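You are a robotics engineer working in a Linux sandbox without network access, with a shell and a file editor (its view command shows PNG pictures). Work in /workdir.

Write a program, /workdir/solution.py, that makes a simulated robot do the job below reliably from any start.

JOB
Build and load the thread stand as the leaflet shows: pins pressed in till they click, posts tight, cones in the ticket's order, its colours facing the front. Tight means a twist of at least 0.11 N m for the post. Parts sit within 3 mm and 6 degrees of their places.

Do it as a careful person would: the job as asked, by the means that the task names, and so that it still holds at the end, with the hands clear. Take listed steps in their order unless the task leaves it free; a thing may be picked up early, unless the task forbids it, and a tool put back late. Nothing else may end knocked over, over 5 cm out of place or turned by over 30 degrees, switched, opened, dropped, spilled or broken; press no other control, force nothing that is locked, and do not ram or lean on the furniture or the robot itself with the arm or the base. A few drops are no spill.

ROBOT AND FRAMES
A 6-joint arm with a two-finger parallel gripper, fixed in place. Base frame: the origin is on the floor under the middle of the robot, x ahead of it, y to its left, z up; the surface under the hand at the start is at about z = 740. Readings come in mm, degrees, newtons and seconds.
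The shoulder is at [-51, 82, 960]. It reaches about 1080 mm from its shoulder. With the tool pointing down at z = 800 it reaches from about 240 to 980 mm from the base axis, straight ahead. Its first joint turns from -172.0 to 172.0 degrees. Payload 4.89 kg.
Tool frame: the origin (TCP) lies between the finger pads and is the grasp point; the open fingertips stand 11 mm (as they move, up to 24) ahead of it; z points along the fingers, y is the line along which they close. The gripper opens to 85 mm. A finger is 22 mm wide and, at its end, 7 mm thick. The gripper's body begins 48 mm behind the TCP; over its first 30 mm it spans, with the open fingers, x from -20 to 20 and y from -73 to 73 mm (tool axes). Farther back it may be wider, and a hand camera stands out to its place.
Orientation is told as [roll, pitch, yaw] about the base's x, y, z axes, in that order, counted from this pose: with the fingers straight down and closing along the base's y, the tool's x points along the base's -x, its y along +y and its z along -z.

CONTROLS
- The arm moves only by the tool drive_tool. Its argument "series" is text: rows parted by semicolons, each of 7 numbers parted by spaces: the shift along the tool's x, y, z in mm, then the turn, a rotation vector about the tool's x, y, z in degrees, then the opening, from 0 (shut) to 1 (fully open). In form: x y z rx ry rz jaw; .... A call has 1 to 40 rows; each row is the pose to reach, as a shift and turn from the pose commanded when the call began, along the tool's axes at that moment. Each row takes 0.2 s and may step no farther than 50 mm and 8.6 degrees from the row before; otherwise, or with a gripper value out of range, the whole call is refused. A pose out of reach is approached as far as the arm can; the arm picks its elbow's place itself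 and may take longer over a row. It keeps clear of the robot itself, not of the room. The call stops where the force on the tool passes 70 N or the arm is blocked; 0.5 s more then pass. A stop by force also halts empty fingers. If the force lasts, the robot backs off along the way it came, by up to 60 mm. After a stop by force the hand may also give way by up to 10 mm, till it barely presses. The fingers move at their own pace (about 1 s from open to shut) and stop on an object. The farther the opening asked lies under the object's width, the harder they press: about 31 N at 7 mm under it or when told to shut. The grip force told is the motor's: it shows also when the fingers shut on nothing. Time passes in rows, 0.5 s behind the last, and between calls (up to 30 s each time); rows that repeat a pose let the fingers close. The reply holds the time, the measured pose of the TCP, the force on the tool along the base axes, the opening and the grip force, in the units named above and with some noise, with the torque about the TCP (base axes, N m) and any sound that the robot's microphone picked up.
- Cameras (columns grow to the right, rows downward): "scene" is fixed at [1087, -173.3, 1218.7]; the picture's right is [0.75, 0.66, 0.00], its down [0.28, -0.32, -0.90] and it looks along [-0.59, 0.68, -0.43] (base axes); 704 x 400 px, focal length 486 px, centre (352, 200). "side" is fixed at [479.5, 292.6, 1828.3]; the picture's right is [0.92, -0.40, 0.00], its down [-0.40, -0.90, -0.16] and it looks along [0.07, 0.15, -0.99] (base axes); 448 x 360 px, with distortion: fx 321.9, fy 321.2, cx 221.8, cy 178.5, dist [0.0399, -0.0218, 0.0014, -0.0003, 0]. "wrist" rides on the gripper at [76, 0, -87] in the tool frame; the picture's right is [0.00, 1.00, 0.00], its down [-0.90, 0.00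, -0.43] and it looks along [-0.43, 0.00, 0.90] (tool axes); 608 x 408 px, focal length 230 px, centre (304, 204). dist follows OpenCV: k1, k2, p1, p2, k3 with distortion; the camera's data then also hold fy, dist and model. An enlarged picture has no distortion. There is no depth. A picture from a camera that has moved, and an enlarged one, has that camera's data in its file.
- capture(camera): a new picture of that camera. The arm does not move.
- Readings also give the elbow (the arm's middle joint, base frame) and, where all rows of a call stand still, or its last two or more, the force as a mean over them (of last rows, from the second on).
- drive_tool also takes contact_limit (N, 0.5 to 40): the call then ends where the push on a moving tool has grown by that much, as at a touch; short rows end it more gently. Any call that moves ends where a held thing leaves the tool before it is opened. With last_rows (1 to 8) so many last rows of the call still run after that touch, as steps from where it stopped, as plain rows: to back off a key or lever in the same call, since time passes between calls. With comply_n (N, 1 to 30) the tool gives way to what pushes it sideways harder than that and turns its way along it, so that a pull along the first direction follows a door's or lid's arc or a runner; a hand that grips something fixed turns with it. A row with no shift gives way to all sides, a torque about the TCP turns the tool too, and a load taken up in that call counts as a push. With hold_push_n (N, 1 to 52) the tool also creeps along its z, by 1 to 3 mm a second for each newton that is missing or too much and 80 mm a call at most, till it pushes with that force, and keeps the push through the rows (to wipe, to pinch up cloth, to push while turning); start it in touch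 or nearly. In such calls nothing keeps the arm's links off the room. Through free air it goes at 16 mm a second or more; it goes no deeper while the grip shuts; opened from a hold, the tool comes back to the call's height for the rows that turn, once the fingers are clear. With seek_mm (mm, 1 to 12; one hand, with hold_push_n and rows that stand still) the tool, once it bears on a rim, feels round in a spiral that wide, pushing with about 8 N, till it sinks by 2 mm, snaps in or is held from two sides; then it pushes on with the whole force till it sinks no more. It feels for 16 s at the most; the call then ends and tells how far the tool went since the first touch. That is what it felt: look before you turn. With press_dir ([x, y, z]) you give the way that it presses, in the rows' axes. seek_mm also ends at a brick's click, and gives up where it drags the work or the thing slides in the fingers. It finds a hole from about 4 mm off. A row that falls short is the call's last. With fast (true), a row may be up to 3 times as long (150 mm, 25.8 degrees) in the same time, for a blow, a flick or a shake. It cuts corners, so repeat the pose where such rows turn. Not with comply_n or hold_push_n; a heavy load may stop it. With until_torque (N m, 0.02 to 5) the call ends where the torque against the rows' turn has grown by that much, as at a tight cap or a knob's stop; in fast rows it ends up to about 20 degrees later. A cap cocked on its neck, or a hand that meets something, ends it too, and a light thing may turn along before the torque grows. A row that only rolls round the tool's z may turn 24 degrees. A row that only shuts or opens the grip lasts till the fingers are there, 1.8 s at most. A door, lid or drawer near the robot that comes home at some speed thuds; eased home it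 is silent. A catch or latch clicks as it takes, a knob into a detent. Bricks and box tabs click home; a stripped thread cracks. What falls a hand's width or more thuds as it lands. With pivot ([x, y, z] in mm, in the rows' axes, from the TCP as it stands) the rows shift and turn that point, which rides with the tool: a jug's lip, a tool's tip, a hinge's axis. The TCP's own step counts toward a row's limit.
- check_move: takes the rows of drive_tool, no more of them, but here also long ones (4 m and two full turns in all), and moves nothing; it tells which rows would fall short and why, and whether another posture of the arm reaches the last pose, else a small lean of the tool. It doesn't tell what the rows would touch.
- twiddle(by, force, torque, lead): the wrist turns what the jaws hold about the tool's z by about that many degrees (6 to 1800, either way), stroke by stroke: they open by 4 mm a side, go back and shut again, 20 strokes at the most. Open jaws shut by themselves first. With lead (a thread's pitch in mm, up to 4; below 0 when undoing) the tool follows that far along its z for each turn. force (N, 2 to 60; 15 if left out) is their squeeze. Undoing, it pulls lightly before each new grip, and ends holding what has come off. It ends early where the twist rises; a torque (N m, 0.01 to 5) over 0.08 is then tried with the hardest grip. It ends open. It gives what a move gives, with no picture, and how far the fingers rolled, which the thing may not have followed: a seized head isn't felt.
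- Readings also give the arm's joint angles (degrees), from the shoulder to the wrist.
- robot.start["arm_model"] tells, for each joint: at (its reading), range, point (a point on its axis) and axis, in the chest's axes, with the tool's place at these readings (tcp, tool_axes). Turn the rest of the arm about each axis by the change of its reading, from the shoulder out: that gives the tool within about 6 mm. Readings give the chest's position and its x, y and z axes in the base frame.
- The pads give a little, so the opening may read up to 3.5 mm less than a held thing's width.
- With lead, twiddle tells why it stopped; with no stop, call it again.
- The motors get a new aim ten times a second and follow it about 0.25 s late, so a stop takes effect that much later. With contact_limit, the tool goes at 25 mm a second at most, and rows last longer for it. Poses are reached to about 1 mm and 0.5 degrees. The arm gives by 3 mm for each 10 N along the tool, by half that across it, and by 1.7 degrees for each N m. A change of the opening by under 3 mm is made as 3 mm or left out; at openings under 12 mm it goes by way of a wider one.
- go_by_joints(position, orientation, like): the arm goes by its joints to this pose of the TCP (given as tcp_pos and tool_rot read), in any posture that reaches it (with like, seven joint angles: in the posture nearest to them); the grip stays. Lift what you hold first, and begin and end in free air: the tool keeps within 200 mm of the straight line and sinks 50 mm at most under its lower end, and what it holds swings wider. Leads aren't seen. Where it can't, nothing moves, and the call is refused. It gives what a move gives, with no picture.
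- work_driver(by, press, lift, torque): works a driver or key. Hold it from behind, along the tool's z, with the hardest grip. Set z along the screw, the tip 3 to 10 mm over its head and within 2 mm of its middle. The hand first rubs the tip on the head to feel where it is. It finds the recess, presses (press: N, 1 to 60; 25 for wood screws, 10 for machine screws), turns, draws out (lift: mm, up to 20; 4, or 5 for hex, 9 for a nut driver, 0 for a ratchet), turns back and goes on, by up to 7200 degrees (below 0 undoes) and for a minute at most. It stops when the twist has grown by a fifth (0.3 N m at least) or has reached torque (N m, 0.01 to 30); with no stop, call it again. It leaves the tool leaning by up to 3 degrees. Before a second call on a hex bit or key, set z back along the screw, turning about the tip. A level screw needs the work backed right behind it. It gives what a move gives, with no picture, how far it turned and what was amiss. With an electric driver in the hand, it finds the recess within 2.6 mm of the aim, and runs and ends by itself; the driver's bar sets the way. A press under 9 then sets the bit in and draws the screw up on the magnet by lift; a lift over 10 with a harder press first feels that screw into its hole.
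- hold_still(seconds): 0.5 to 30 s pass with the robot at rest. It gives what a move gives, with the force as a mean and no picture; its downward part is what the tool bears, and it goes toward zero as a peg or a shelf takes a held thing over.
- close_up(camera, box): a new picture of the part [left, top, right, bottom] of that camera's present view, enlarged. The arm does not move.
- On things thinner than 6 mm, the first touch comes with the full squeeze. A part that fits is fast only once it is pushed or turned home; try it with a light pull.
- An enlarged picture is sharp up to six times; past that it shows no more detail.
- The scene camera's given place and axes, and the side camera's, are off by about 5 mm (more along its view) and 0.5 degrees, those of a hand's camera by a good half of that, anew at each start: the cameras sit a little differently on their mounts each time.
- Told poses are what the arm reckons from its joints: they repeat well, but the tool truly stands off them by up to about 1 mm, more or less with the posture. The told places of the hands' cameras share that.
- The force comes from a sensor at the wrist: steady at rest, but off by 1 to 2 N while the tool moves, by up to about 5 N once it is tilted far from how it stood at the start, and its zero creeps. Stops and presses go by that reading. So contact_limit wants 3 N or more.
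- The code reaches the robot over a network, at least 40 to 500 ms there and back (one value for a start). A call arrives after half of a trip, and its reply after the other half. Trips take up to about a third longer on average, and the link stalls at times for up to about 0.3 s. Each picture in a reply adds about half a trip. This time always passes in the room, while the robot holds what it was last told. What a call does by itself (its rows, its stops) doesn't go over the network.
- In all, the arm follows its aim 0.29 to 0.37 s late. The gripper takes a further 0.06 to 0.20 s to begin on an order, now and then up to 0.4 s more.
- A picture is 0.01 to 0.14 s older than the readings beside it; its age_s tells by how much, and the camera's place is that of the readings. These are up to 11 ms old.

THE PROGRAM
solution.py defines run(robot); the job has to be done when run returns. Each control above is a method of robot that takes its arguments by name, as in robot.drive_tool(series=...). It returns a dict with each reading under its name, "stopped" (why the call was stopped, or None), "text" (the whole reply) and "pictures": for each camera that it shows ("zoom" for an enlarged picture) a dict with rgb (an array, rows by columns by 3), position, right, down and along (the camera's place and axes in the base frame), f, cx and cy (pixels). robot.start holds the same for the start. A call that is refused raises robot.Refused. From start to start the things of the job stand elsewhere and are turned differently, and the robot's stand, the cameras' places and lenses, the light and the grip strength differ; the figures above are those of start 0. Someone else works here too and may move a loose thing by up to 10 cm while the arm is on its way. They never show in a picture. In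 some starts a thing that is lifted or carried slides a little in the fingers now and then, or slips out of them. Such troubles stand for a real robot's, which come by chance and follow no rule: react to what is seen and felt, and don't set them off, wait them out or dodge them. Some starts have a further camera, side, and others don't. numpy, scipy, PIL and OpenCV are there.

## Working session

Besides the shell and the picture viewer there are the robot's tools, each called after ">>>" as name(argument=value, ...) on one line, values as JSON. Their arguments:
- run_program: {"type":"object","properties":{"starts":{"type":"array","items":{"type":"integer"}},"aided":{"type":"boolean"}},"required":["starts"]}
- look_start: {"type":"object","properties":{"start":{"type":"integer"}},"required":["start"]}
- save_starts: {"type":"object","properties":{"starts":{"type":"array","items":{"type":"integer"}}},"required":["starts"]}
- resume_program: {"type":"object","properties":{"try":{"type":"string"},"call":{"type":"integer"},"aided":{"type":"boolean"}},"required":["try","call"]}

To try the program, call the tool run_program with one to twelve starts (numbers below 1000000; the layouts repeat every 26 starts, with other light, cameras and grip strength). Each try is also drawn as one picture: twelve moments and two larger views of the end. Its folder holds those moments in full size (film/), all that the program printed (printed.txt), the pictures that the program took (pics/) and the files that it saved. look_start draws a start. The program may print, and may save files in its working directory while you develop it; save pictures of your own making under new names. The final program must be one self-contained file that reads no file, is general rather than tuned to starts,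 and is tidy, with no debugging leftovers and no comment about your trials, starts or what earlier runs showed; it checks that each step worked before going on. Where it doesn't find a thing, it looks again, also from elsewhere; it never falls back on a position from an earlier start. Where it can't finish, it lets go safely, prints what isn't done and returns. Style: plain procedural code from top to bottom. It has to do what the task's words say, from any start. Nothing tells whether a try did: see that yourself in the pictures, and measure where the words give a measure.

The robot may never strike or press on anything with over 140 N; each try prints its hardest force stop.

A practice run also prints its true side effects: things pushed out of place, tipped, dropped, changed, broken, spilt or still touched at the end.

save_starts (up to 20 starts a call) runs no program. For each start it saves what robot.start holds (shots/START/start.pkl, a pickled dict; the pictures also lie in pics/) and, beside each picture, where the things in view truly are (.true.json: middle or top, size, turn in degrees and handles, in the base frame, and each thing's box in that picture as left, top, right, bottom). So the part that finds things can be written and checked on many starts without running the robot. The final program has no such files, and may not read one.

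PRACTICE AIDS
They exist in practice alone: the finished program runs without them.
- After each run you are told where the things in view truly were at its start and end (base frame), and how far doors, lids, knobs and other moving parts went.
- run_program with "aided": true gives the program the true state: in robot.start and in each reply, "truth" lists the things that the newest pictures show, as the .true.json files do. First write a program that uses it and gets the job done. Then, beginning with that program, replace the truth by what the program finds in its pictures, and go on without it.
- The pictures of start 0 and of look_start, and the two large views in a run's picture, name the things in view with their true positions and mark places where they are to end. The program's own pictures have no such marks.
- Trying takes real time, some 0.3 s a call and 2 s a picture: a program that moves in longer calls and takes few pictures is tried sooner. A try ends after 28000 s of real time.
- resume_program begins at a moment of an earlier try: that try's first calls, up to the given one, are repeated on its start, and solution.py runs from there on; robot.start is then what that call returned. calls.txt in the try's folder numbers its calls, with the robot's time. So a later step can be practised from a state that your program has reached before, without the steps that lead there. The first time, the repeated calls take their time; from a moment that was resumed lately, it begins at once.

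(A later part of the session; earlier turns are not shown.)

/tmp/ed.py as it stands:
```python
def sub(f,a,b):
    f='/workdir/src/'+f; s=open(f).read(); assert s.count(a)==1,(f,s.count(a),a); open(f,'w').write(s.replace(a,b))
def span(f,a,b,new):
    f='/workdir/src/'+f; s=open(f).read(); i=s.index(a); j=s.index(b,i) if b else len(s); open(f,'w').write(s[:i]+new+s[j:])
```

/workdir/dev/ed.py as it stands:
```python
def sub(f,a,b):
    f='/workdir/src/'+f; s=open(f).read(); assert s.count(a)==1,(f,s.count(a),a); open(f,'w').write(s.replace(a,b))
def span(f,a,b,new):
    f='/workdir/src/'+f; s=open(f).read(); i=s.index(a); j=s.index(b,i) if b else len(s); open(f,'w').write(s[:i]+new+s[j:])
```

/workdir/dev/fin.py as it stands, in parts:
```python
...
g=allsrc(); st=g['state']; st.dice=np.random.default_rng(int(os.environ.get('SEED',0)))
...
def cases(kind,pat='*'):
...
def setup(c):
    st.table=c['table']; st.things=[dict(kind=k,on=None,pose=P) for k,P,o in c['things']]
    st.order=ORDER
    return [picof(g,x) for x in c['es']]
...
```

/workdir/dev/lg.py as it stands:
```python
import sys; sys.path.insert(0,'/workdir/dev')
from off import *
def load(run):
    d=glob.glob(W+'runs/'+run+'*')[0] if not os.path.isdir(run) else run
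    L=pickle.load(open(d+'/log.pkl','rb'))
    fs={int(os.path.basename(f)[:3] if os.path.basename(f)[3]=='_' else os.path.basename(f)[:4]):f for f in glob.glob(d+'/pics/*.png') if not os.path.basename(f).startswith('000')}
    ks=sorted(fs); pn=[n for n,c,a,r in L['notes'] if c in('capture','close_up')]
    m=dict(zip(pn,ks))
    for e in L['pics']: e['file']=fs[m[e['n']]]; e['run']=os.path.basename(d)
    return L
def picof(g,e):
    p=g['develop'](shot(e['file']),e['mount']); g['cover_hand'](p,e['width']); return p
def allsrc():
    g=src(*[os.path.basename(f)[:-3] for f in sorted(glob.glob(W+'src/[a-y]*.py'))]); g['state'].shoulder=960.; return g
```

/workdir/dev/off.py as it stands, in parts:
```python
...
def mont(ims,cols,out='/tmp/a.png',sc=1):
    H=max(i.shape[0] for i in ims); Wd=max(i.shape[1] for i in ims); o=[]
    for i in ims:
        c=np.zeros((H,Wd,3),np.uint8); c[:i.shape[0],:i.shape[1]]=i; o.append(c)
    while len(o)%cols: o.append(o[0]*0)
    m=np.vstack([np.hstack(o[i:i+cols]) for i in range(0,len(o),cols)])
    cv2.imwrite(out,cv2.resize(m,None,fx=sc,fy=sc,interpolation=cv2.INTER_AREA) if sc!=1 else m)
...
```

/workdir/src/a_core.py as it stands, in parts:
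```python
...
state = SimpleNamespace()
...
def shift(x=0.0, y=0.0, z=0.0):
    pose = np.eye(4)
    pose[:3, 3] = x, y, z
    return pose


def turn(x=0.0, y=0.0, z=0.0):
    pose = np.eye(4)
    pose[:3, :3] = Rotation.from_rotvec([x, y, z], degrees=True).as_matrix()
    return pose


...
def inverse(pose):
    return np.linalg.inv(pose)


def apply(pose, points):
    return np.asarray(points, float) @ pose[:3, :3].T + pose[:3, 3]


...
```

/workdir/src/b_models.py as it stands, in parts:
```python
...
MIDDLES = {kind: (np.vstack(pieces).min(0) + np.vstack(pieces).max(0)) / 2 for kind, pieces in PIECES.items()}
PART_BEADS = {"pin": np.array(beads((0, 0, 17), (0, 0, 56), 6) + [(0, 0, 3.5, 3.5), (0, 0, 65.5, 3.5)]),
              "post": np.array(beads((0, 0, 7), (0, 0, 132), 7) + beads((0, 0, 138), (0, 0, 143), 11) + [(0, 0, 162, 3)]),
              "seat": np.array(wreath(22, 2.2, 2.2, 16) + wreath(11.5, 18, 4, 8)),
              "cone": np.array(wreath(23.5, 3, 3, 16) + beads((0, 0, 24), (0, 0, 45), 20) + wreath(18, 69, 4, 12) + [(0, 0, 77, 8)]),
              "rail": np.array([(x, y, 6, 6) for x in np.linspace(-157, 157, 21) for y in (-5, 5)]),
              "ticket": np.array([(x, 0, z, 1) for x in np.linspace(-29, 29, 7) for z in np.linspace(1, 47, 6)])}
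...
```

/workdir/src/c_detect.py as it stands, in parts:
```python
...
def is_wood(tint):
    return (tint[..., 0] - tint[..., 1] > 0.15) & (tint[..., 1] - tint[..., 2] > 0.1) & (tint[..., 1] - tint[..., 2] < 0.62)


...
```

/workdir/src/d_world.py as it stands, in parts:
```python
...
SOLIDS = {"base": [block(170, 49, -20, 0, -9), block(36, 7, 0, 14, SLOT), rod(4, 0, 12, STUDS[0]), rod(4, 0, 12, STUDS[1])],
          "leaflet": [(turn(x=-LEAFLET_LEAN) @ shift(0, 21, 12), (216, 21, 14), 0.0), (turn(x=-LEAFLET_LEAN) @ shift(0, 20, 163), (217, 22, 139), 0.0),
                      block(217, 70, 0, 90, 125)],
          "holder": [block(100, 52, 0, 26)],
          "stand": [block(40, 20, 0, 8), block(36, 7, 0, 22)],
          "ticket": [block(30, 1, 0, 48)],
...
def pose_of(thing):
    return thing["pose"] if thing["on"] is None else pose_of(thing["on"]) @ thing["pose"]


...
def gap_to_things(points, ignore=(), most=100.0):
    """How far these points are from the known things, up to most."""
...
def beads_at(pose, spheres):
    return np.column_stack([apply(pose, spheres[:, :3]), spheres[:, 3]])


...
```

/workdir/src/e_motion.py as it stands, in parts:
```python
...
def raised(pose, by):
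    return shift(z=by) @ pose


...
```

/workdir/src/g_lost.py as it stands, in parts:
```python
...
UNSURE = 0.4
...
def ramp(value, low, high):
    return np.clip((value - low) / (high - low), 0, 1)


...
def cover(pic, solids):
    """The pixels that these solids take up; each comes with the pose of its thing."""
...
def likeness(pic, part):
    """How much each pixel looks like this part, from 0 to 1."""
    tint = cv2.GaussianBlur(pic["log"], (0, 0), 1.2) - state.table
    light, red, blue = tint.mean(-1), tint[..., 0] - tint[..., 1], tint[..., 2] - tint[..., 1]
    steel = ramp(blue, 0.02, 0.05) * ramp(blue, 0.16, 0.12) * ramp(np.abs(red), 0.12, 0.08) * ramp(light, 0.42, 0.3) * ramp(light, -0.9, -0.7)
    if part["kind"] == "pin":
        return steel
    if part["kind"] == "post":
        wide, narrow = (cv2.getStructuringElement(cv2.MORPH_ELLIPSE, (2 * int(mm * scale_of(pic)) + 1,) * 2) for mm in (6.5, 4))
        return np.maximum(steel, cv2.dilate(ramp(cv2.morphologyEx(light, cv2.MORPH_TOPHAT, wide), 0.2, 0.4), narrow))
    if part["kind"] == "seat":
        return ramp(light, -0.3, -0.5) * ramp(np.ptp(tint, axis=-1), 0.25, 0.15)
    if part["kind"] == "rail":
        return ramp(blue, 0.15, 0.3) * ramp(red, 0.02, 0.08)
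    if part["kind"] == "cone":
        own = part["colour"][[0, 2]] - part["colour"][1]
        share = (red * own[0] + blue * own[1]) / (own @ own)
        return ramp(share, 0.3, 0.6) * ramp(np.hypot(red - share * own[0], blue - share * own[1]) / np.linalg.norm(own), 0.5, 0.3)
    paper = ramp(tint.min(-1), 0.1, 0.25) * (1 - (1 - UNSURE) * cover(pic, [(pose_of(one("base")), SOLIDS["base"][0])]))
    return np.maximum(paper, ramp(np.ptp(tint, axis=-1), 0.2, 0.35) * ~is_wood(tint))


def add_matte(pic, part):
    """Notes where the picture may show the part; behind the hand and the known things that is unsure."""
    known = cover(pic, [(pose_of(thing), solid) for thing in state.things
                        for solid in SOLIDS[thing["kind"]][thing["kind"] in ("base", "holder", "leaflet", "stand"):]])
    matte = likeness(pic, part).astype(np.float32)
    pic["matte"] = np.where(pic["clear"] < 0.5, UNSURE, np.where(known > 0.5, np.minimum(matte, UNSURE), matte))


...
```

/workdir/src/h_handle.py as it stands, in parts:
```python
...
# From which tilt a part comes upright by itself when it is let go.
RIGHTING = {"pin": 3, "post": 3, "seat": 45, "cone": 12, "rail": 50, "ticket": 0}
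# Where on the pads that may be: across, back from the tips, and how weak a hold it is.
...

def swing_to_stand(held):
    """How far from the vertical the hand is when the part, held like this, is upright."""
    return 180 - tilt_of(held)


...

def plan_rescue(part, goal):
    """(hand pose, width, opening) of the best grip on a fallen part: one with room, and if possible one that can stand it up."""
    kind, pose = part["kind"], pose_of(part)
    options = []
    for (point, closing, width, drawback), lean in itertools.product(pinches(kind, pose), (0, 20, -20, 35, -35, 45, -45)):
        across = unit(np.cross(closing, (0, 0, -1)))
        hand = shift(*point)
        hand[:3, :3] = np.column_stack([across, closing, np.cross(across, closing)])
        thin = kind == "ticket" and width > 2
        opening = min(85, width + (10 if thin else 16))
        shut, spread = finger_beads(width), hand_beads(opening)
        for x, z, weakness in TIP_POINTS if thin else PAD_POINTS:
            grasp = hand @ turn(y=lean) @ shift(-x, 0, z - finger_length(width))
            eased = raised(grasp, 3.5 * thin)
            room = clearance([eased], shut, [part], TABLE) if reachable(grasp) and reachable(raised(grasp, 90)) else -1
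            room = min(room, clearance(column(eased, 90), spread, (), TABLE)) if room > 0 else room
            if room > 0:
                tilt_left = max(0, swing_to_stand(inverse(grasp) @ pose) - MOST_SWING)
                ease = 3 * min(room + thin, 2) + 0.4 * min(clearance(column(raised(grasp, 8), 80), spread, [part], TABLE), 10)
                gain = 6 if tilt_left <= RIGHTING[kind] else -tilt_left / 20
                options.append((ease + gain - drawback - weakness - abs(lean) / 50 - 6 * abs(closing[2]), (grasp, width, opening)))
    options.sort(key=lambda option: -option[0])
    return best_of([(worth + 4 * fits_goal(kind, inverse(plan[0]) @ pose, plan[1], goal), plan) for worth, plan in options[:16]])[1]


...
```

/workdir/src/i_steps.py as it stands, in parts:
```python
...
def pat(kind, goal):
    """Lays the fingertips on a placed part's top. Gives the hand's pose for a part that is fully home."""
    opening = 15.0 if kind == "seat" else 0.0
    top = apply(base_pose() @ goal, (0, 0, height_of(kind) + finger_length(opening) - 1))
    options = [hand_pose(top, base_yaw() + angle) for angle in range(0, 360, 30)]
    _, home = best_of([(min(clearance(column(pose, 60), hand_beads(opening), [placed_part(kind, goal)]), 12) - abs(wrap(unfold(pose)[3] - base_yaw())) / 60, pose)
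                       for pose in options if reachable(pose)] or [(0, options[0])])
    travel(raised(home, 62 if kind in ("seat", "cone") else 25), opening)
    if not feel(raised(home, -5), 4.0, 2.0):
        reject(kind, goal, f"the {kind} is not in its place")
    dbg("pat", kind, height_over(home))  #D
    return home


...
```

View /tmp/ticket.png

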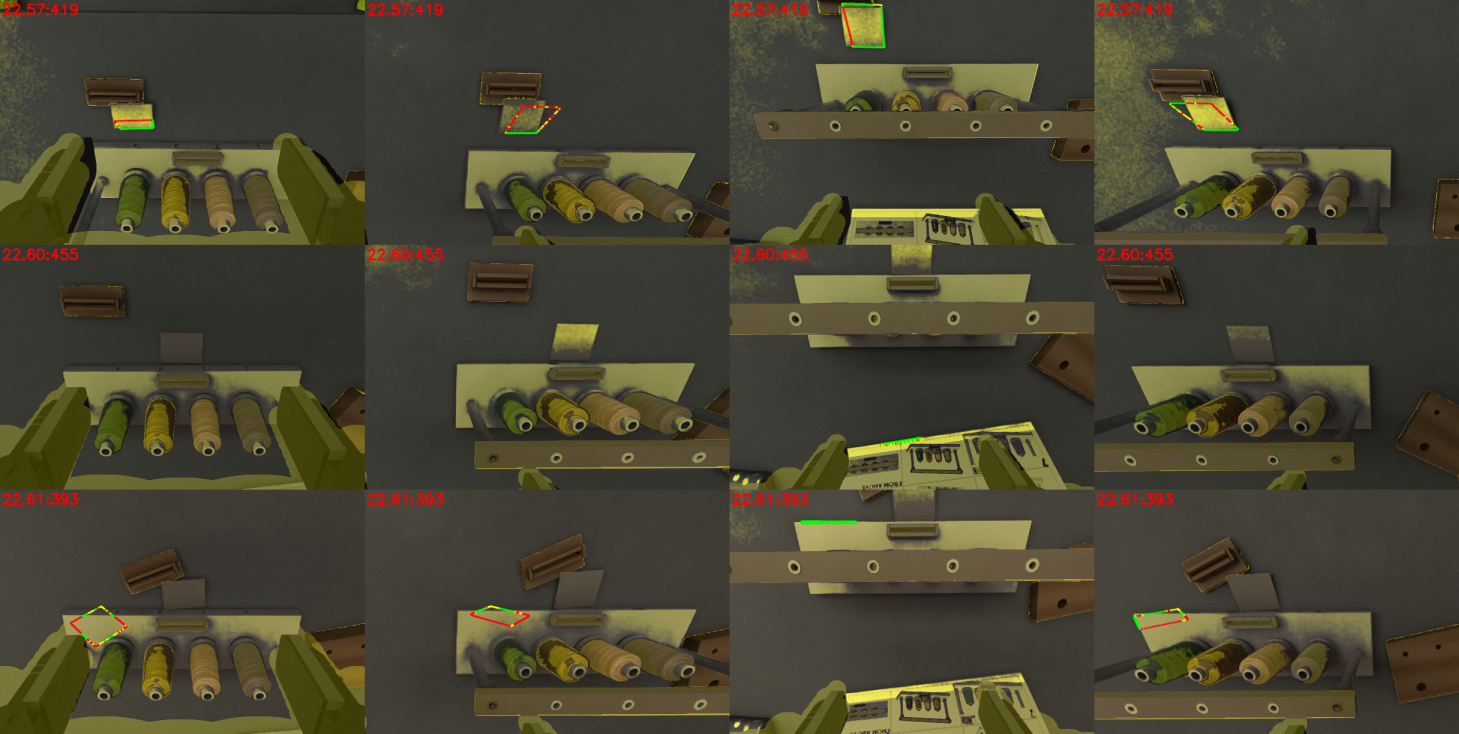

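```bash
cd /workdir && cat > /tmp/t1.py <<'E'
import sys; sys.path.insert(0,'/workdir/dev')
from fin import *
seen={}
for c in cases('ticket'):
    t=c['truth']
    if t is None or np.abs(np.array(t['centre'][:2])-c['where'][:2]).max()>c['size']: continue
    key=(c['name'].split(':')[0],tuple(t['centre'])); 
    if key in seen: continue
    seen[key]=1
    pics=setup(c); out=[]
    B=g['base_pose']()
    def tint(p,P):
        v=g['sample'](cv2.GaussianBlur(p['log'],(0,0),2),g['project'](p,np.array([P],float)))[0]-st.table
        return np.round([v.mean(),v[0]-v[1],v[2]-v[1]],2).tolist()
    print(c['name'],t['tilt'],t['centre'])
    print('   ticket',[tint(p,t['centre']) for p in pics])
    print('   base  ',[tint(p,g['apply'](B,(120,-40,0))) for p in pics])
    print('   table ',[tint(p,g['apply'](B,(-60,-90,-20))) for p in pics])
E
python3 /tmp/t1.py
```

```text
16.26:349 90 [515.0, 441.0, 741.0]
   ticket [[0.3100000023841858, 0.12999999523162842, -0.1899999976158142], [0.2800000011920929, 0.20000000298023224, -0.15000000596046448], [0.30000001192092896, 0.1599999964237213, -0.019999999552965164]]
   base   [[0.38999998569488525, 0.029999999329447746, 0.029999999329447746], [0.3799999952316284, 0.029999999329447746, 0.029999999329447746], [0.2800000011920929, 0.03999999910593033, 0.029999999329447746]]
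   table  [[-0.07999999821186066, -0.0, 0.009999999776482582], [-0.03999999910593033, -0.009999999776482582, 0.0], [-0.14000000059604645, -0.0, 0.009999999776482582]]
16.27:366 8 [499.0, 264.0, 768.0]
   ticket [[-0.5099999904632568, 0.03999999910593033, -0.09000000357627869], [0.009999999776482582, 0.12999999523162842, -0.05000000074505806], [0.03999999910593033, 0.1899999976158142, 0.03999999910593033]]
   base   [[0.27000001072883606, 0.019999999552965164, 0.029999999329447746], [0.25, 0.029999999329447746, 0.07000000029802322], [0.25999999046325684, 0.019999999552965164, 0.029999999329447746]]
   table  [[-0.029999999329447746, -0.029999999329447746, -0.0], [-0.029999999329447746, -0.029999999329447746, -0.009999999776482582], [-0.019999999552965164, -0.03999999910593033, -0.009999999776482582]]
16.28:363 106 [556.0, 218.0, 753.0]
   ticket [[0.10999999940395355, 0.17000000178813934, -0.5600000023841858], [0.36000001430511475, 0.18000000715255737, -0.20000000298023224], [0.3499999940395355, 0.11999999731779099, -0.11999999731779099]]
   base   [[0.27000001072883606, 0.03999999910593033, 0.019999999552965164], [0.4000000059604645, 0.03999999910593033, 0.019999999552965164], [0.30000001192092896, 0.03999999910593033, 0.019999999552965164]]
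   table  [[-0.33000001311302185, -0.0, 0.009999999776482582], [-0.1899999976158142, -0.0, 0.009999999776482582], [-0.2199999988079071, -0.0, 0.0]]
16.29:359 2 [563.0, 259.0, 772.0]
   ticket [[-0.3199999928474426, 0.18000000715255737, -0.019999999552965164], [-0.33000001311302185, 0.10999999940395355, -0.10999999940395355], [-0.3700000047683716, 0.10999999940395355, -0.10999999940395355]]
   base   [[0.3499999940395355, 0.03999999910593033, 0.019999999552965164], [0.3499999940395355, 0.03999999910593033, 0.019999999552965164], [0.23000000417232513, 0.03999999910593033, 0.019999999552965164]]
   table  [[-0.18000000715255737, -0.0, 0.0], [-0.10999999940395355, -0.009999999776482582, -0.0], [nan, nan, nan]]
16.30:365 65 [564.0, 435.0, 751.0]
   ticket [[0.07000000029802322, 0.05000000074505806, -0.03999999910593033], [0.1899999976158142, 0.05000000074505806, -0.029999999329447746], [0.09000000357627869, 0.05000000074505806, -0.03999999910593033]]
   base   [[0.28999999165534973, 0.029999999329447746, 0.029999999329447746], [0.3400000035762787, 0.029999999329447746, 0.029999999329447746], [0.23000000417232513, 0.029999999329447746, 0.029999999329447746]]
   table  [[-0.1899999976158142, -0.009999999776482582, 0.009999999776482582], [-0.09000000357627869, -0.009999999776482582, 0.009999999776482582], [-0.17000000178813934, -0.0, 0.019999999552965164]]
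16.32:366 98 [604.0, 273.0, 745.0]
   ticket [[0.3100000023841858, 0.1599999964237213, 0.009999999776482582], [0.25999999046325684, 0.1899999976158142, -0.25], [0.20000000298023224, 0.11999999731779099, -0.18000000715255737]]
   base   [[0.4699999988079071, 0.009999999776482582, 0.019999999552965164], [0.5, 0.019999999552965164, 0.019999999552965164], [0.36000001430511475, 0.019999999552965164, 0.019999999552965164]]
   table  [[-0.029999999329447746, -0.019999999552965164, -0.0], [0.05000000074505806, -0.019999999552965164, -0.0], [-0.07000000029802322, -0.019999999552965164, -0.0]]
16.33:370 22 [577.0, 150.0, 774.0]
   ticket [[-0.6000000238418579, 0.14000000059604645, -0.3499999940395355], [-0.17000000178813934, 0.05999999865889549, -0.05999999865889549], [-0.30000001192092896, 0.05999999865889549, -0.05999999865889549]]
   base   [[-0.25999999046325684, 0.23000000417232513, 0.5], [0.1899999976158142, 0.029999999329447746, 0.019999999552965164], [0.05000000074505806, 0.03999999910593033, 0.0]]
   table  [[-0.1599999964237213, -0.0, 0.0], [-0.019999999552965164, -0.009999999776482582, 0.0], [-0.14000000059604645, 0.0, 0.0]]
19.39:375 0 [751.0, 242.0, 764.0]
   ticket [[0.17000000178813934, 0.05000000074505806, -0.019999999552965164], [0.15000000596046448, 0.18000000715255737, -0.07999999821186066], [-0.05999999865889549, 0.029999999329447746, -0.03999999910593033], [-0.4699999988079071, 0.05999999865889549, -0.09000000357627869]]
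   base   [[0.44999998807907104, 0.019999999552965164, 0.029999999329447746], [0.4699999988079071, 0.029999999329447746, 0.019999999552965164], [0.4300000071525574, 0.029999999329447746, 0.029999999329447746], [0.36000001430511475, 0.029999999329447746, 0.029999999329447746]]
   table  [[nan, nan, nan], [nan, nan, nan], [nan, nan, nan], [nan, nan, nan]]
19.41:617 90 [516.0, 381.0, 741.0]
   ticket [[0.20999999344348907, 0.1599999964237213, -0.30000001192092896], [0.27000001072883606, 0.1599999964237213, -0.30000001192092896], [nan, nan, nan], [0.25999999046325684, 0.18000000715255737, -0.03999999910593033]]
   base   [[0.38999998569488525, 0.029999999329447746, 0.019999999552965164], [0.3100000023841858, 0.029999999329447746, 0.019999999552965164], [0.4099999964237213, 0.029999999329447746, 0.019999999552965164], [0.28999999165534973, 0.029999999329447746, 0.029999999329447746]]
   table  [[-0.05999999865889549, -0.009999999776482582, 0.009999999776482582], [-0.05999999865889549, -0.009999999776482582, 0.0], [0.019999999552965164, -0.009999999776482582, 0.009999999776482582], [-0.17000000178813934, -0.009999999776482582, 0.009999999776482582]]
22.56:652 90 [563.0, 414.0, 741.0]
   ticket [[0.25, 0.1599999964237213, -0.20999999344348907], [0.17000000178813934, 0.1599999964237213, -0.2800000011920929], [0.23999999463558197, 0.15000000596046448, -0.1899999976158142], [0.1899999976158142, 0.1599999964237213, -0.07999999821186066]]
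   base   [[0.3700000047683716, 0.029999999329447746, 0.019999999552965164], [0.25, 0.029999999329447746, 0.029999999329447746], [0.30000001192092896, 0.029999999329447746, 0.029999999329447746], [0.25, 0.029999999329447746, 0.029999999329447746]]
   table  [[-0.10000000149011612, -0.009999999776482582, 0.0], [-0.14000000059604645, -0.009999999776482582, 0.009999999776482582], [-0.10000000149011612, -0.019999999552965164, 0.009999999776482582], [-0.2199999988079071, -0.009999999776482582, 0.009999999776482582]]
22.56:685 90 [828.0, 305.0, 741.0]
   ticket [[0.3100000023841858, 0.20000000298023224, -0.029999999329447746], [0.27000001072883606, 0.18000000715255737, -0.05999999865889549], [0.33000001311302185, 0.1599999964237213, -0.07000000029802322], [0.4000000059604645, 0.1599999964237213, -0.05000000074505806]]
   base   [[0.2800000011920929, 0.029999999329447746, 0.029999999329447746], [0.25999999046325684, 0.029999999329447746, 0.029999999329447746], [0.3400000035762787, 0.029999999329447746, 0.029999999329447746], [0.38999998569488525, 0.019999999552965164, 0.029999999329447746]]
   table  [[nan, nan, nan], [nan, nan, nan], [nan, nan, nan], [nan, nan, nan]]
22.56:719 90 [785.0, 205.0, 741.0]
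   ticket [[0.2800000011920929, 0.15000000596046448, -0.1899999976158142], [0.3199999928474426, 0.1599999964237213, -0.11999999731779099], [0.3400000035762787, 0.15000000596046448, -0.17000000178813934], [0.14000000059604645, 0.15000000596046448, -0.27000001072883606]]
   base   [[0.07000000029802322, 0.029999999329447746, 0.029999999329447746], [0.27000001072883606, 0.029999999329447746, 0.029999999329447746], [0.33000001311302185, 0.019999999552965164, 0.029999999329447746], [0.12999999523162842, 0.029999999329447746, 0.029999999329447746]]
   table  [[nan, nan, nan], [nan, nan, nan], [nan, nan, nan], [nan, nan, nan]]
22.57:419 79 [587.0, 240.0, 746.0]
   ticket [[0.25999999046325684, 0.03999999910593033, -0.05000000074505806], [0.20000000298023224, 0.03999999910593033, -0.05999999865889549], [0.25999999046325684, 0.03999999910593033, -0.05000000074505806], [0.2800000011920929, 0.03999999910593033, -0.05000000074505806]]
   base   [[0.47999998927116394, 0.009999999776482582, 0.019999999552965164], [0.3499999940395355, 0.019999999552965164, 0.019999999552965164], [0.4399999976158142, 0.019999999552965164, 0.019999999552965164], [0.49000000953674316, 0.009999999776482582, 0.019999999552965164]]
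   table  [[0.019999999552965164, -0.029999999329447746, 0.0], [-0.009999999776482582, -0.019999999552965164, 0.009999999776482582], [0.05000000074505806, -0.029999999329447746, 0.009999999776482582], [0.009999999776482582, -0.019999999552965164, 0.009999999776482582]]
22.58:412 57 [571.0, 301.0, 754.0]
   ticket [[0.23999999463558197, 0.1599999964237213, -0.029999999329447746], [0.30000001192092896, 0.14000000059604645, -0.17000000178813934], [0.38999998569488525, 0.12999999523162842, -0.07999999821186066], [0.41999998688697815, 0.14000000059604645, 0.019999999552965164]]
   base   [[0.30000001192092896, 0.029999999329447746, 0.019999999552965164], [0.3100000023841858, 0.029999999329447746, 0.019999999552965164], [0.47999998927116394, 0.019999999552965164, 0.029999999329447746], [0.44999998807907104, 0.029999999329447746, 0.019999999552965164]]
   table  [[-0.20000000298023224, -0.009999999776482582, 0.0], [-0.07000000029802322, -0.009999999776482582, 0.0], [0.029999999329447746, -0.009999999776482582, 0.009999999776482582], [0.05000000074505806, -0.009999999776482582, 0.009999999776482582]]
22.60:455 90 [569.0, 426.0, 741.0]
   ticket [[0.07000000029802322, 0.07000000029802322, -0.03999999910593033], [0.2199999988079071, 0.05999999865889549, -0.03999999910593033], [0.23000000417232513, 0.05999999865889549, -0.029999999329447746], [0.11999999731779099, 0.05000000074505806, -0.05000000074505806]]
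   base   [[0.3499999940395355, 0.029999999329447746, 0.029999999329447746], [0.3799999952316284, 0.029999999329447746, 0.029999999329447746], [0.49000000953674316, 0.019999999552965164, 0.029999999329447746], [0.3700000047683716, 0.019999999552965164, 0.03999999910593033]]
   table  [[-0.15000000596046448, -0.009999999776482582, 0.019999999552965164], [0.009999999776482582, -0.009999999776482582, 0.019999999552965164], [0.05000000074505806, -0.009999999776482582, 0.019999999552965164], [-0.05999999865889549, -0.009999999776482582, 0.019999999552965164]]
22.61:393 83 [568.0, 289.0, 745.0]
   ticket [[-0.009999999776482582, 0.05999999865889549, -0.03999999910593033], [0.03999999910593033, 0.05000000074505806, -0.05000000074505806], [0.15000000596046448, 0.05999999865889549, -0.03999999910593033], [0.05000000074505806, 0.05000000074505806, -0.05000000074505806]]
   base   [[0.3199999928474426, 0.029999999329447746, 0.029999999329447746], [0.23999999463558197, 0.03999999910593033, 0.029999999329447746], [0.46000000834465027, 0.029999999329447746, 0.029999999329447746], [0.33000001311302185, 0.029999999329447746, 0.019999999552965164]]
   table  [[-0.17000000178813934, -0.009999999776482582, 0.009999999776482582], [-0.10000000149011612, -0.0, 0.0], [0.019999999552965164, -0.0, 0.009999999776482582], [-0.10000000149011612, -0.0, 0.019999999552965164]]
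```

View /tmp/m59.png

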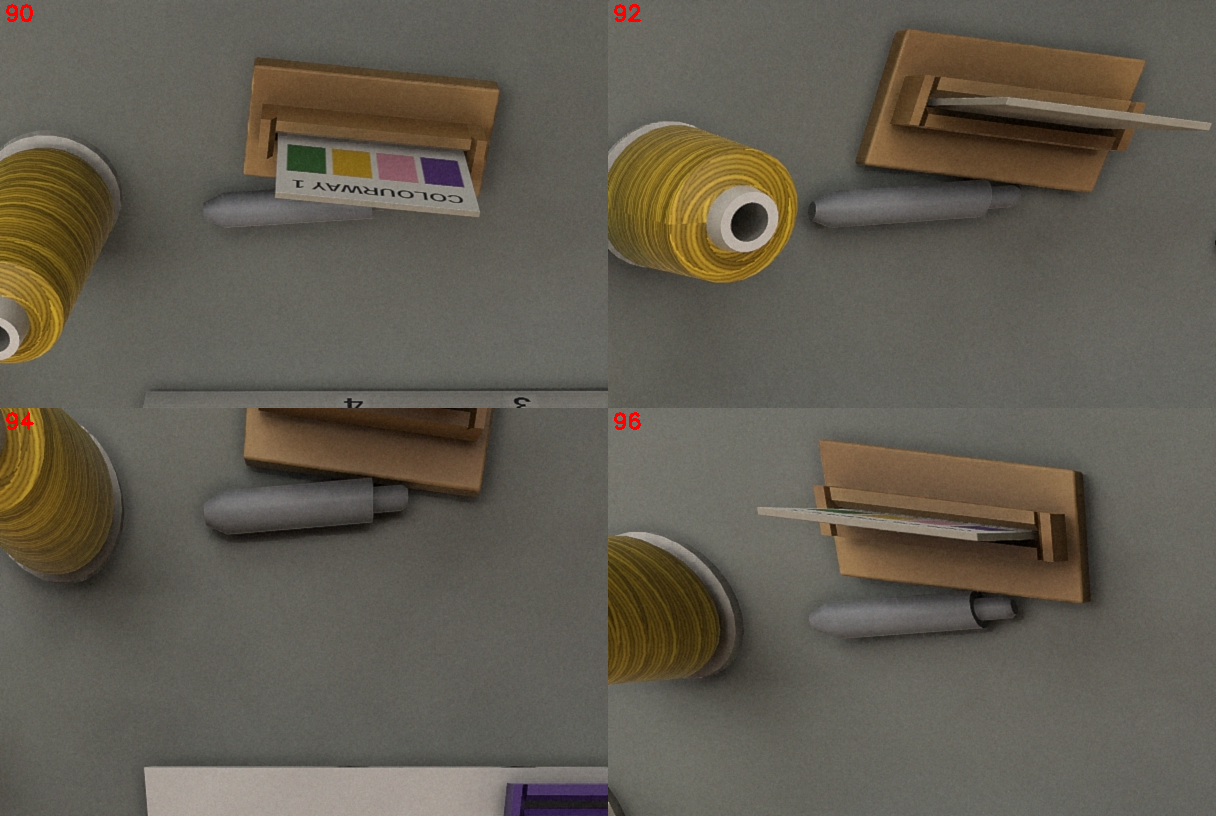

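```bash
cd /workdir && for s in 56 58; do echo == $s; awk '/===== rail/{f=1} f' runs/022_start$s/dbg.txt | cut -c1-200 | head -120; done
```

```text
== 56
[574] ===== rail 0.0
[577] grasp rail 17.7 (np.float64(322.11547104772984), 0)
[580] locate rail 0.55 [0.46, 0.19] e[0.3, 1.0, 0.0]t0/0
[583] width 22.1 39.0 [-0.2, 0.0, 0.4]
[584] place rail 10.5 -89.87
[585]     drive_tool None..None ['heard: thud'] [717.6, 577.4, 960.7] [-0.1, 0.6, 0.1] 47.4
[585] FORCED DROP rail [717.6, 577.4, 960.7]
[585] TROUBLE the rail slipped out of the fingers
[590] base 0.84 0.84 [-0.01, 0.07, -0.07]
[599] found rail 1.13e[1.4, 0.7, 0.2]t180/0 0.93e[-0.4, 0.7, 4.2]t117/0 0.86e[-48.5, 40.5, 0.3]t0/0
[607] found rail 1.13e[1.0, 1.1, 0.2]t180/0 0.87e[6.7, -5.0, 4.6]t65/0 0.50e[-107.7, 80.9, 19.8]t173/0
[607] upright 0.86 739.98 e[1.1, 0.9, -0.0]t0/0
[607] grasp rail 17.67 (np.float64(321.5778740683461), 0)
[610] locate rail 0.54 [-0.17, -0.1] e[0.9, 0.8, -0.0]t0/0
[613] width 22.1 38.5 [0.1, 0.2, 0.7]
[614] place rail 10.5 90.01
[619] base 0.63 0.59 [0.36, 0.54, -0.05]
[620]     drive_tool stopped in row 12..as far along as the tool got [] [629.9, 488.7, 938.1] [-0.5, -0.2, 0.5] 22.1
[620] touch 3.48 [0.16, -0.29] [-0.5, -0.2, 0.5]
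[625]     drive_tool stopped in row 15..as far along as the tool got [] [629.3, 488.5, 946.1] [0.0, 0.3, 0.8] 0.0
[625] pat rail 1.19
[626] ===== ticket 0.0
[629] grasp ticket 18.09 (np.float64(126.88505437217226), 0)
[632] locate ticket 0.8 [0.66, -0.54] e[1.3, -0.3, 0.0]t0/0
[635] width 1.9 32.1 [0.3, 0.3, 0.0]
[638] FORCED DROP ticket [554.8, 413.0, 851.8]
[638] TROUBLE the ticket slipped out of the fingers
[643] base 0.55 0.55 [-0.11, 0.01, -0.11]
[652] found ticket 1.17e[0.1, 0.5, 0.7]t90/90 1.17e[0.2, 0.5, 0.7]t91/90 1.17e[0.2, 0.6, 0.7]t89/90
[660] found ticket 1.19e[0.4, 0.7, 0.5]t89/90 1.19e[0.2, 0.9, 0.4]t90/90 1.19e[0.5, 0.7, 0.4]t89/90
[660] rescue ticket 90.0 [-1.0, 741.0] swing 0.0 90.0 60 [26.5, -0.0, 17.3]
[664] width 60.2 38.6 [-0.7, -0.3, 2.8]
[665] set down ticket False 0.2 67.0 90.0 [267.22, 9.76, -2.1]
[669]     drive_tool stopped in row 18..as far along as the tool got [] [825.5, 306.7, 759.5] [0.4, 0.4, 0.1] 60.2
[669] touch 1.6
[676] base 0.55 0.56 [0.12, 0.04, -0.26]
[685] found ticket 1.11e[0.5, -0.1, 1.4]t90/90 1.10e[0.5, -0.0, 1.2]t90/90 0.56e[4.2, 7.3, 21.2]t87/90
[693] found ticket 1.14e[0.6, 0.1, 1.4]t91/90 1.13e[0.5, 0.4, 0.8]t89/90 1.13e[0.5, 0.4, 0.6]t89/90
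[693] rescue ticket 90.0 [-1.0, 741.0] swing 0.0 90.0 60 [36.0, 0.0, 16.8]
[697] width 60.2 39.0 [0.2, 0.1, 2.3]
[698] set down ticket False 0.22 67.0 90.0 [313.12, -101.52, -2.3]
[702]     drive_tool stopped in row 18..as far along as the tool got [] [779.6, 195.3, 759.3] [0.8, 0.5, 0.8] 60.2
[702] touch 1.6
[710] base 0.55 0.56 [-0.14, -0.09, -0.02]
[719] found ticket 1.19e[0.9, 0.7, 0.9]t90/90 1.18e[0.9, 0.8, 1.0]t89/90 1.18e[0.9, 0.9, 1.0]t90/90
[727] found ticket 1.21e[0.9, 1.0, 0.6]t91/90 1.20e[1.0, 1.0, 0.9]t90/90 1.20e[0.9, 1.0, 0.6]t90/90
[727] rescue ticket 90.0 [-1.0, 741.0] swing 35.0 55.0 60 [19.99, 0.0, 37.95]
[732] width 60.2 38.7 [-1.6, -1.8, 4.4]
[737] base 0.6 0.52 [1.95, 1.75, 0.18]
[739]     drive_tool stopped in row 19..as far along as the tool got [] [580.0, 438.6, 810.0] [-0.5, -2.4, -1.4] 60.2
[739] ticket slid -1.87
[742] ticket 13 False [0.05, 0.04, 13.13, 0.3, -0.13, -0.12] [-0.3, -2.1, -2.0]
[743] ticket 9 False [-0.24, -0.65, 9.83, 0.0, 0.21, 0.27] [-1.4, -3.8, 0.3]
[744] ticket 6 False [-0.17, -0.37, 6.2, -0.1, 0.22, 0.27] [-0.4, -2.8, -2.4]
[745] ticket -2 False [-0.39, -0.38, 0.0, 0.2, 0.21, 0.27] [-0.7, -2.4, 1.4]
== 58
[364] ===== rail 0.0
[367] grasp rail 17.66 (np.float64(318.60388032837375), 0)
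[370] locate rail 0.47 [0.39, -0.3] e[0.7, 0.2, 0.0]t0/0
[373] width 22.0 33.5 [-1.8, -0.8, 0.7]
[374] place rail 10.5 89.96
[379] base 0.46 0.46 [0.64, -0.05, -0.16]
[380]     drive_tool stopped in row 13..as far along as the tool got [] [629.3, 347.6, 936.5] [-1.2, -1.3, 0.5] 22.0
[380] touch 1.3 [-0.64, -0.19] [-1.2, -1.3, 0.5]
[382] ===== ticket 0.0
[385] grasp ticket 18.03 (np.float64(132.1573795696074), 0)
[388] locate ticket 0.8 [0.77, -0.23] e[1.1, -0.8, 0.0]t0/0
[391] width 2.0 27.8 [-0.7, -1.1, 0.4]
[395] base 0.46 0.43 [0.75, -0.2, 0.2]
[396] FORCED DROP ticket [576.7, 293.2, 852.6]
[398] TROUBLE the ticket slipped out of the fingers
[403] base 0.56 0.55 [-0.42, -0.34, -0.16]
[412] found ticket 0.92e[0.7, 0.1, 1.3]t127/57 0.92e[0.8, 0.1, 1.4]t127/57 0.55e[3.5, 4.0, -12.4]t85/57
[420] found ticket 0.93e[0.8, -0.1, 1.1]t53/57 0.50e[-0.6, 7.1, 6.1]t90/57 0.43e[11.4, 2.1, 0.2]t90/57
[420] rescue ticket 52.95 [-0.8, 740.66] swing 0.29 52.95 60 [12.05, -0.0, 33.57]
[424] width 60.1 34.3 [-0.5, -0.7, 1.0]
[429] base 0.59 0.57 [-1.41, 0.07, -0.28]
[431]     drive_tool stopped in row 19..as far along as the tool got [] [580.7, 297.5, 804.1] [-0.3, -0.8, 0.3] 60.1
[431] ticket slid 0.18
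[434] ticket 13 False [0.25, -0.32, 12.98, 0.15, 0.01, -0.5] [-0.2, -0.9, 0.1]
[435]     drive_tool stopped in row 4:..as far along as the tool got [] [584.0, 300.7, 801.2] [-1.0, -1.0, -0.1] 60.1
[435] ticket 9 True [0.36, 0.76, 11.39, 0.45, -0.17, -0.34] [-1.0, -1.0, -0.1]
```

```bash
cd /workdir && cat > /tmp/e.py <<'E'
import sys; sys.path.insert(0,'/workdir/dev')
from ed import *
span('g_lost.py','    paper = ramp(tint.min(-1)','\n\ndef add_matte','''    card = np.maximum(ramp(red - blue, 0.04, 0.07) * ramp(red, 0.14, 0.1), ramp(np.ptp(tint, axis=-1), 0.2, 0.35) * ~is_wood(tint))
    others = [thing for thing in state.things if thing["kind"] in ("leaflet", "holder", "stand")]
    return np.minimum(card, 1 - (1 - UNSURE) * cover(pic, [(pose_of(thing), SOLIDS[thing["kind"]][0]) for thing in others if thing["kind"] == "leaflet"]))
''')
sub('g_lost.py','''    others = [thing for thing in state.things if thing["kind"] in ("leaflet", "holder", "stand")]
    return np.minimum(card, 1 - (1 - UNSURE) * cover(pic, [(pose_of(thing), SOLIDS[thing["kind"]][0]) for thing in others if thing["kind"] == "leaflet"]))
''','''    return card * (1 - cover(pic, [(pose_of(thing), SOLIDS["leaflet"][0]) for thing in state.things if thing["kind"] == "leaflet"]))
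''')
E
python3 /tmp/e.py; python3 dev/fin.py ticket
```

```text
16.26:349 zoom 2.6s there -- 0.63 [168, 156, 12] t59/90
16.27:366 zoom 2.7s there -- 0.70 [98, -5, 24] t35/8
16.28:363 zoom 2.6s there -- 0.61 [-51, 127, 11] t14/106
16.29:359 zoom 2.8s there -- 0.25 [99, 157, -3] t77/2
16.32:366 zoom 2.4s there -- 0.62 [14, -95, 13] t71/98
16.33:370 zoom 2.7s there -- 0.65 [80, 48, 11] t37/22
19.41:617 search 2.9s there -- 0.42 [-4, -4, 3] t93/90
19.41:625 confirm 3.0s there -- 0.45 [-12, -9, 6] t79/90
22.56:652 search 4.3s there -- 0.23 [81, 124, 22] t89/90
22.56:660 confirm 4.0s there -- 0.39 [-5, -4, 26] t87/90
22.56:685 search 3.7s there -- 0.43 [-8, 5, 25] t91/90
22.56:693 confirm 3.9s there -- 0.47 [-10, 2, 18] t44/90
22.56:719 search 3.0s there -- 0.20 [-5, -3, 29] t90/90
22.56:727 confirm 3.4s there -- 0.30 [-1, -7, 25] t90/90
22.58:412 search 3.9s there -- 0.30 [-9, -9, 26] t87/57
22.58:420 confirm 4.1s there -- 0.39 [6, -1, 17] t23/57
22.60:479 confirm 3.5s away -- 0.35 [310, 169, 76] t70/90
true 10 [0.88, 0.93, 0.95, 0.95, 0.98, 1.04, 1.05, 1.06] false 24 [0.7, 0.65, 0.63, 0.62, 0.61, 0.47, 0.45, 0.43]
```

View /tmp/ticket.png

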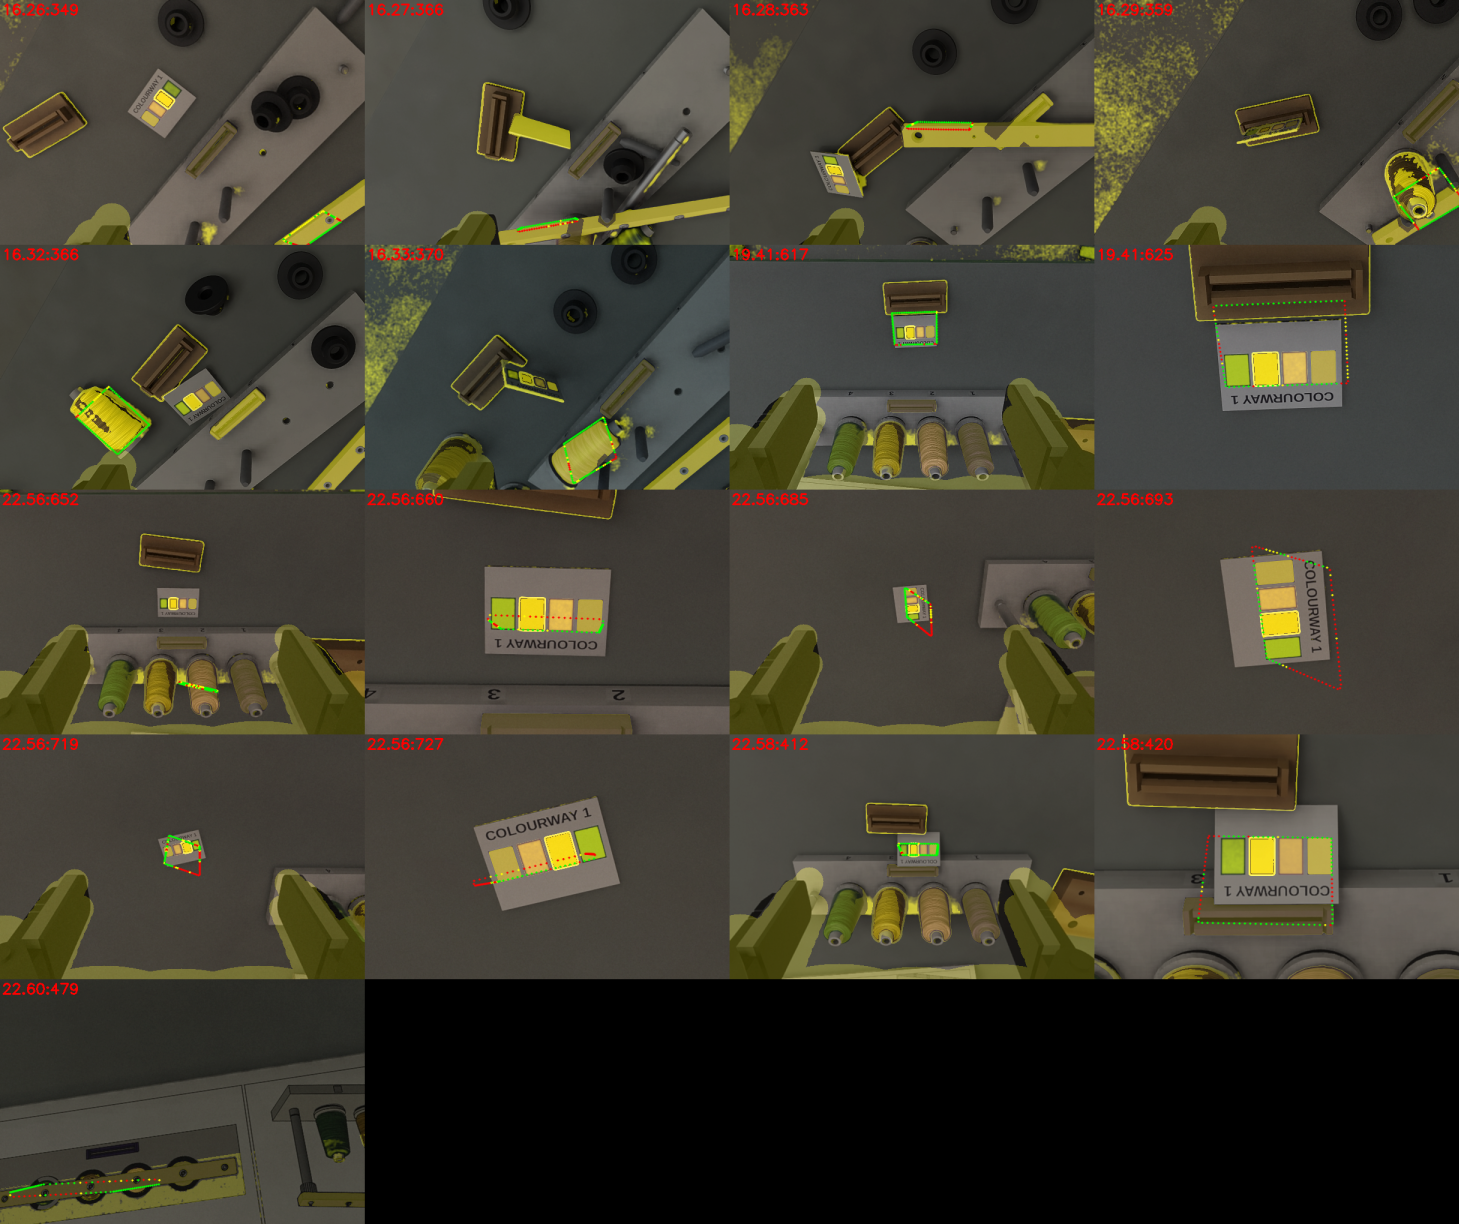

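```bash
cd /workdir && cat > /tmp/e.py <<'E'
import sys; sys.path.insert(0,'/workdir/dev')
from ed import *
span('g_lost.py','    card = np.maximum(','\n\ndef add_matte','''    base, leaflet = (cover(pic, [(pose_of(thing), SOLIDS[kind][0]) for thing in state.things if thing["kind"] == kind]) for kind in ("base", "leaflet"))
    paper, back = ramp(tint.min(-1), 0.1, 0.25) * (1 - (1 - UNSURE) * base), ramp(red - blue, 0.04, 0.07) * ramp(red, 0.14, 0.1)
    return np.max([paper, back, ramp(np.ptp(tint, axis=-1), 0.2, 0.35) * ~is_wood(tint)], axis=0) * (1 - leaflet)
''')
E
python3 /tmp/e.py; python3 dev/fin.py ticket '0[12][0-9]*' | grep -v '^16\.'
```

```text
true 21 [0.89, 0.9, 0.92, 0.93, 0.94, 0.95, 0.96, 0.97] false 13 [0.77, 0.66, 0.62, 0.58, 0.32, 0.28, 0.2, 0.19]
```

```bash
cd /workdir && cat > dev/mc.py <<'E'
"rescue coverage: python3 dev/mc.py KIND N"
import sys,time; sys.path.insert(0,'/workdir/dev')
from lg import *
g=allsrc(); st=g['state']; st.dice=np.random.default_rng(0); st.setbacks=0; st.held=None
g['dbg']=lambda *a:0
globals().update({k:g[k] for k in 'shift turn apply inverse raised gap_to_all gap_to_things beads_at PART_BEADS MIDDLES heading'.split()})
kind=sys.argv[1]; N=int(sys.argv[2]); rng=np.random.default_rng(int(os.environ.get('SEED',1)))
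scenes=[]
for d in sorted(glob.glob(W+'runs/0[12][0-9]_*')):
    if not os.path.exists(d+'/log.pkl') or os.path.basename(d)[:3] not in ('019','022'): continue
    L=pickle.load(open(d+'/log.pkl','rb')); first=[e for e in L['pics'] if len(e['things'])>=18]
    if not first: continue
    bench=cv2.convexHull(np.array([P[:2,3] for k,P,o in first[0]['things']],np.float32)); last=None
    for e in L['pics']:
        if e.get('tag')=='locate': last=e
        if e['held'] and e['held']['kind']==kind and last is not None: scenes.append((bench,e['things'],last['est'][:3,3],e['hand'][:3,3]))
LIE={'pin':[turn(x=90)],'post':[turn(x=88.3)],'cone':[turn(x=94)],'seat':[turn(x=58),turn(x=112)],'rail':[turn(x=90),turn(x=180),np.eye(4)],'ticket':[turn(x=90),turn(x=-90)]}
def sample_pose(a,b):
    while True:
        p=a+(b-a)*rng.random()+rng.normal(0,35,3); R=turn(z=rng.uniform(0,360))@LIE[kind][rng.integers(len(LIE[kind]))]@shift(*-MIDDLES[kind])
        def at(p):
            P=shift(p[0],p[1],0)@R; S=beads_at(P,PART_BEADS[kind]); x,y,_=apply(inverse(g['base_pose']()),p)
            return raised(P,(760 if abs(x)<165 and -53<y<35 else 740)-(S[:,2]-S[:,3]).min())
        def ok(P):
            S=beads_at(P,PART_BEADS[kind]); return (gap_to_things(S[:,:3])-S[:,3]).min()>-0.3
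        if not ok(at(p)): continue
        if rng.random()<.6 and kind in g['ROUND']:
            w=R[:3,:3]@[0,0,1]; w=g['unit'](np.cross(w,[0,0,1]))*rng.choice([-1,1])
            for _ in range(int(rng.uniform(20,100))):
                if not ok(at(p+w)): break
                p=p+w
        return at(p)
class Stop(Exception): pass
def stop(*a): raise Stop
g['travel']=stop
res=[]; ims=[]; t0=time.time()
for i in range(N):
    bench,things,a,b=scenes[rng.integers(len(scenes))]
    st.bench=bench; st.things=[dict(kind=k,on=None,pose=P) for k,P,o in things]
    P=sample_pose(a,b); part=dict(kind=kind,on=None,pose=P); st.things.append(part)
    goal=g['base_pose']()@{'pin':shift(-93,0,-12),'ticket':shift(y=-46)}.get(kind,np.eye(4))
    plan=g['plan_rescue'](part,goal)
    if plan is not None: r='grip' if g['swing_to_stand'](inverse(plan[0])@P)-55<=g['RIGHTING'][kind] else 'grip2'
    else:
        try: g['shove'](part)
        except Stop: r='shove'
        except g['Failure']: r='STUCK'
    res.append(r)
    if r=='STUCK' and len(ims)<24:
        im=np.full((240,240,3),255,np.uint8); c=apply(P,MIDDLES[kind]); B=inverse(g['base_pose']()); cb=apply(B,c)
        for t in sorted(st.things,key=lambda t:t['pose'][2,3]+g['height_of'](t['kind'])*(t is not part)+1000*(t is part)):
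            for pl,half,rd in g['SOLIDS'][t['kind']]:
                pts=g['lathe']((rd,-half[2]),(rd,half[2])) if rd else g['brick'](half[0],half[1],-half[2],half[2])
                q=(apply(B@t['pose']@pl,pts)-cb)[:,:2]*[1,-1]+120
                cv2.polylines(im,[cv2.convexHull(q.astype(np.int32))],True,(0,0,255) if t is part else (0,0,0))
        cv2.putText(im,f"{i} z{c[2]:.0f}",(3,14),0,.45,(255,0,0)); ims.append(im)
import collections; print(kind,dict(collections.Counter(res)),f"{(time.time()-t0)/N:.1f}s each")
if ims: mont(ims,6,out=f'/tmp/mc_{kind}.png',sc=1)
E
(python3 dev/mc.py pin 100 & python3 dev/mc.py cone 80; wait; python3 dev/mc.py seat 80 & python3 dev/mc.py post 60; wait)
```

```text
cone {'grip': 63, 'grip2': 15, 'shove': 2} 3.7s each
pin {'grip': 75, 'grip2': 18, 'shove': 5, 'STUCK': 2} 3.4s each
Still running in the background as job /tmp/bash_jobs.1000/0f23620d49e0 (pid 7362).
```

```bash
cat /tmp/bash_jobs.1000/0f23620d49e0/stdout /tmp/bash_jobs.1000/0f23620d49e0/stderr; cd /workdir; export OMP_NUM_THREADS=1 OPENBLAS_NUM_THREADS=1; (timeout 500 python3 dev/mc.py ticket 60 & timeout 500 python3 dev/mc.py rail 40; wait); ls /tmp/mc_*
```

```text
cone {'grip': 63, 'grip2': 15, 'shove': 2} 3.7s each
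pin {'grip': 75, 'grip2': 18, 'shove': 5, 'STUCK': 2} 3.4s each
seat {'grip': 77, 'grip2': 2, 'STUCK': 1} 3.0s each
post {'grip': 45, 'shove': 5, 'grip2': 10} 4.1s each
ticket {'grip2': 27, 'grip': 32, 'STUCK': 1} 0.6s each
rail {'STUCK': 1, 'grip2': 16, 'grip': 23} 2.1s each
/tmp/mc_pin.png
/tmp/mc_rail.png
/tmp/mc_seat.png
/tmp/mc_ticket.png
```

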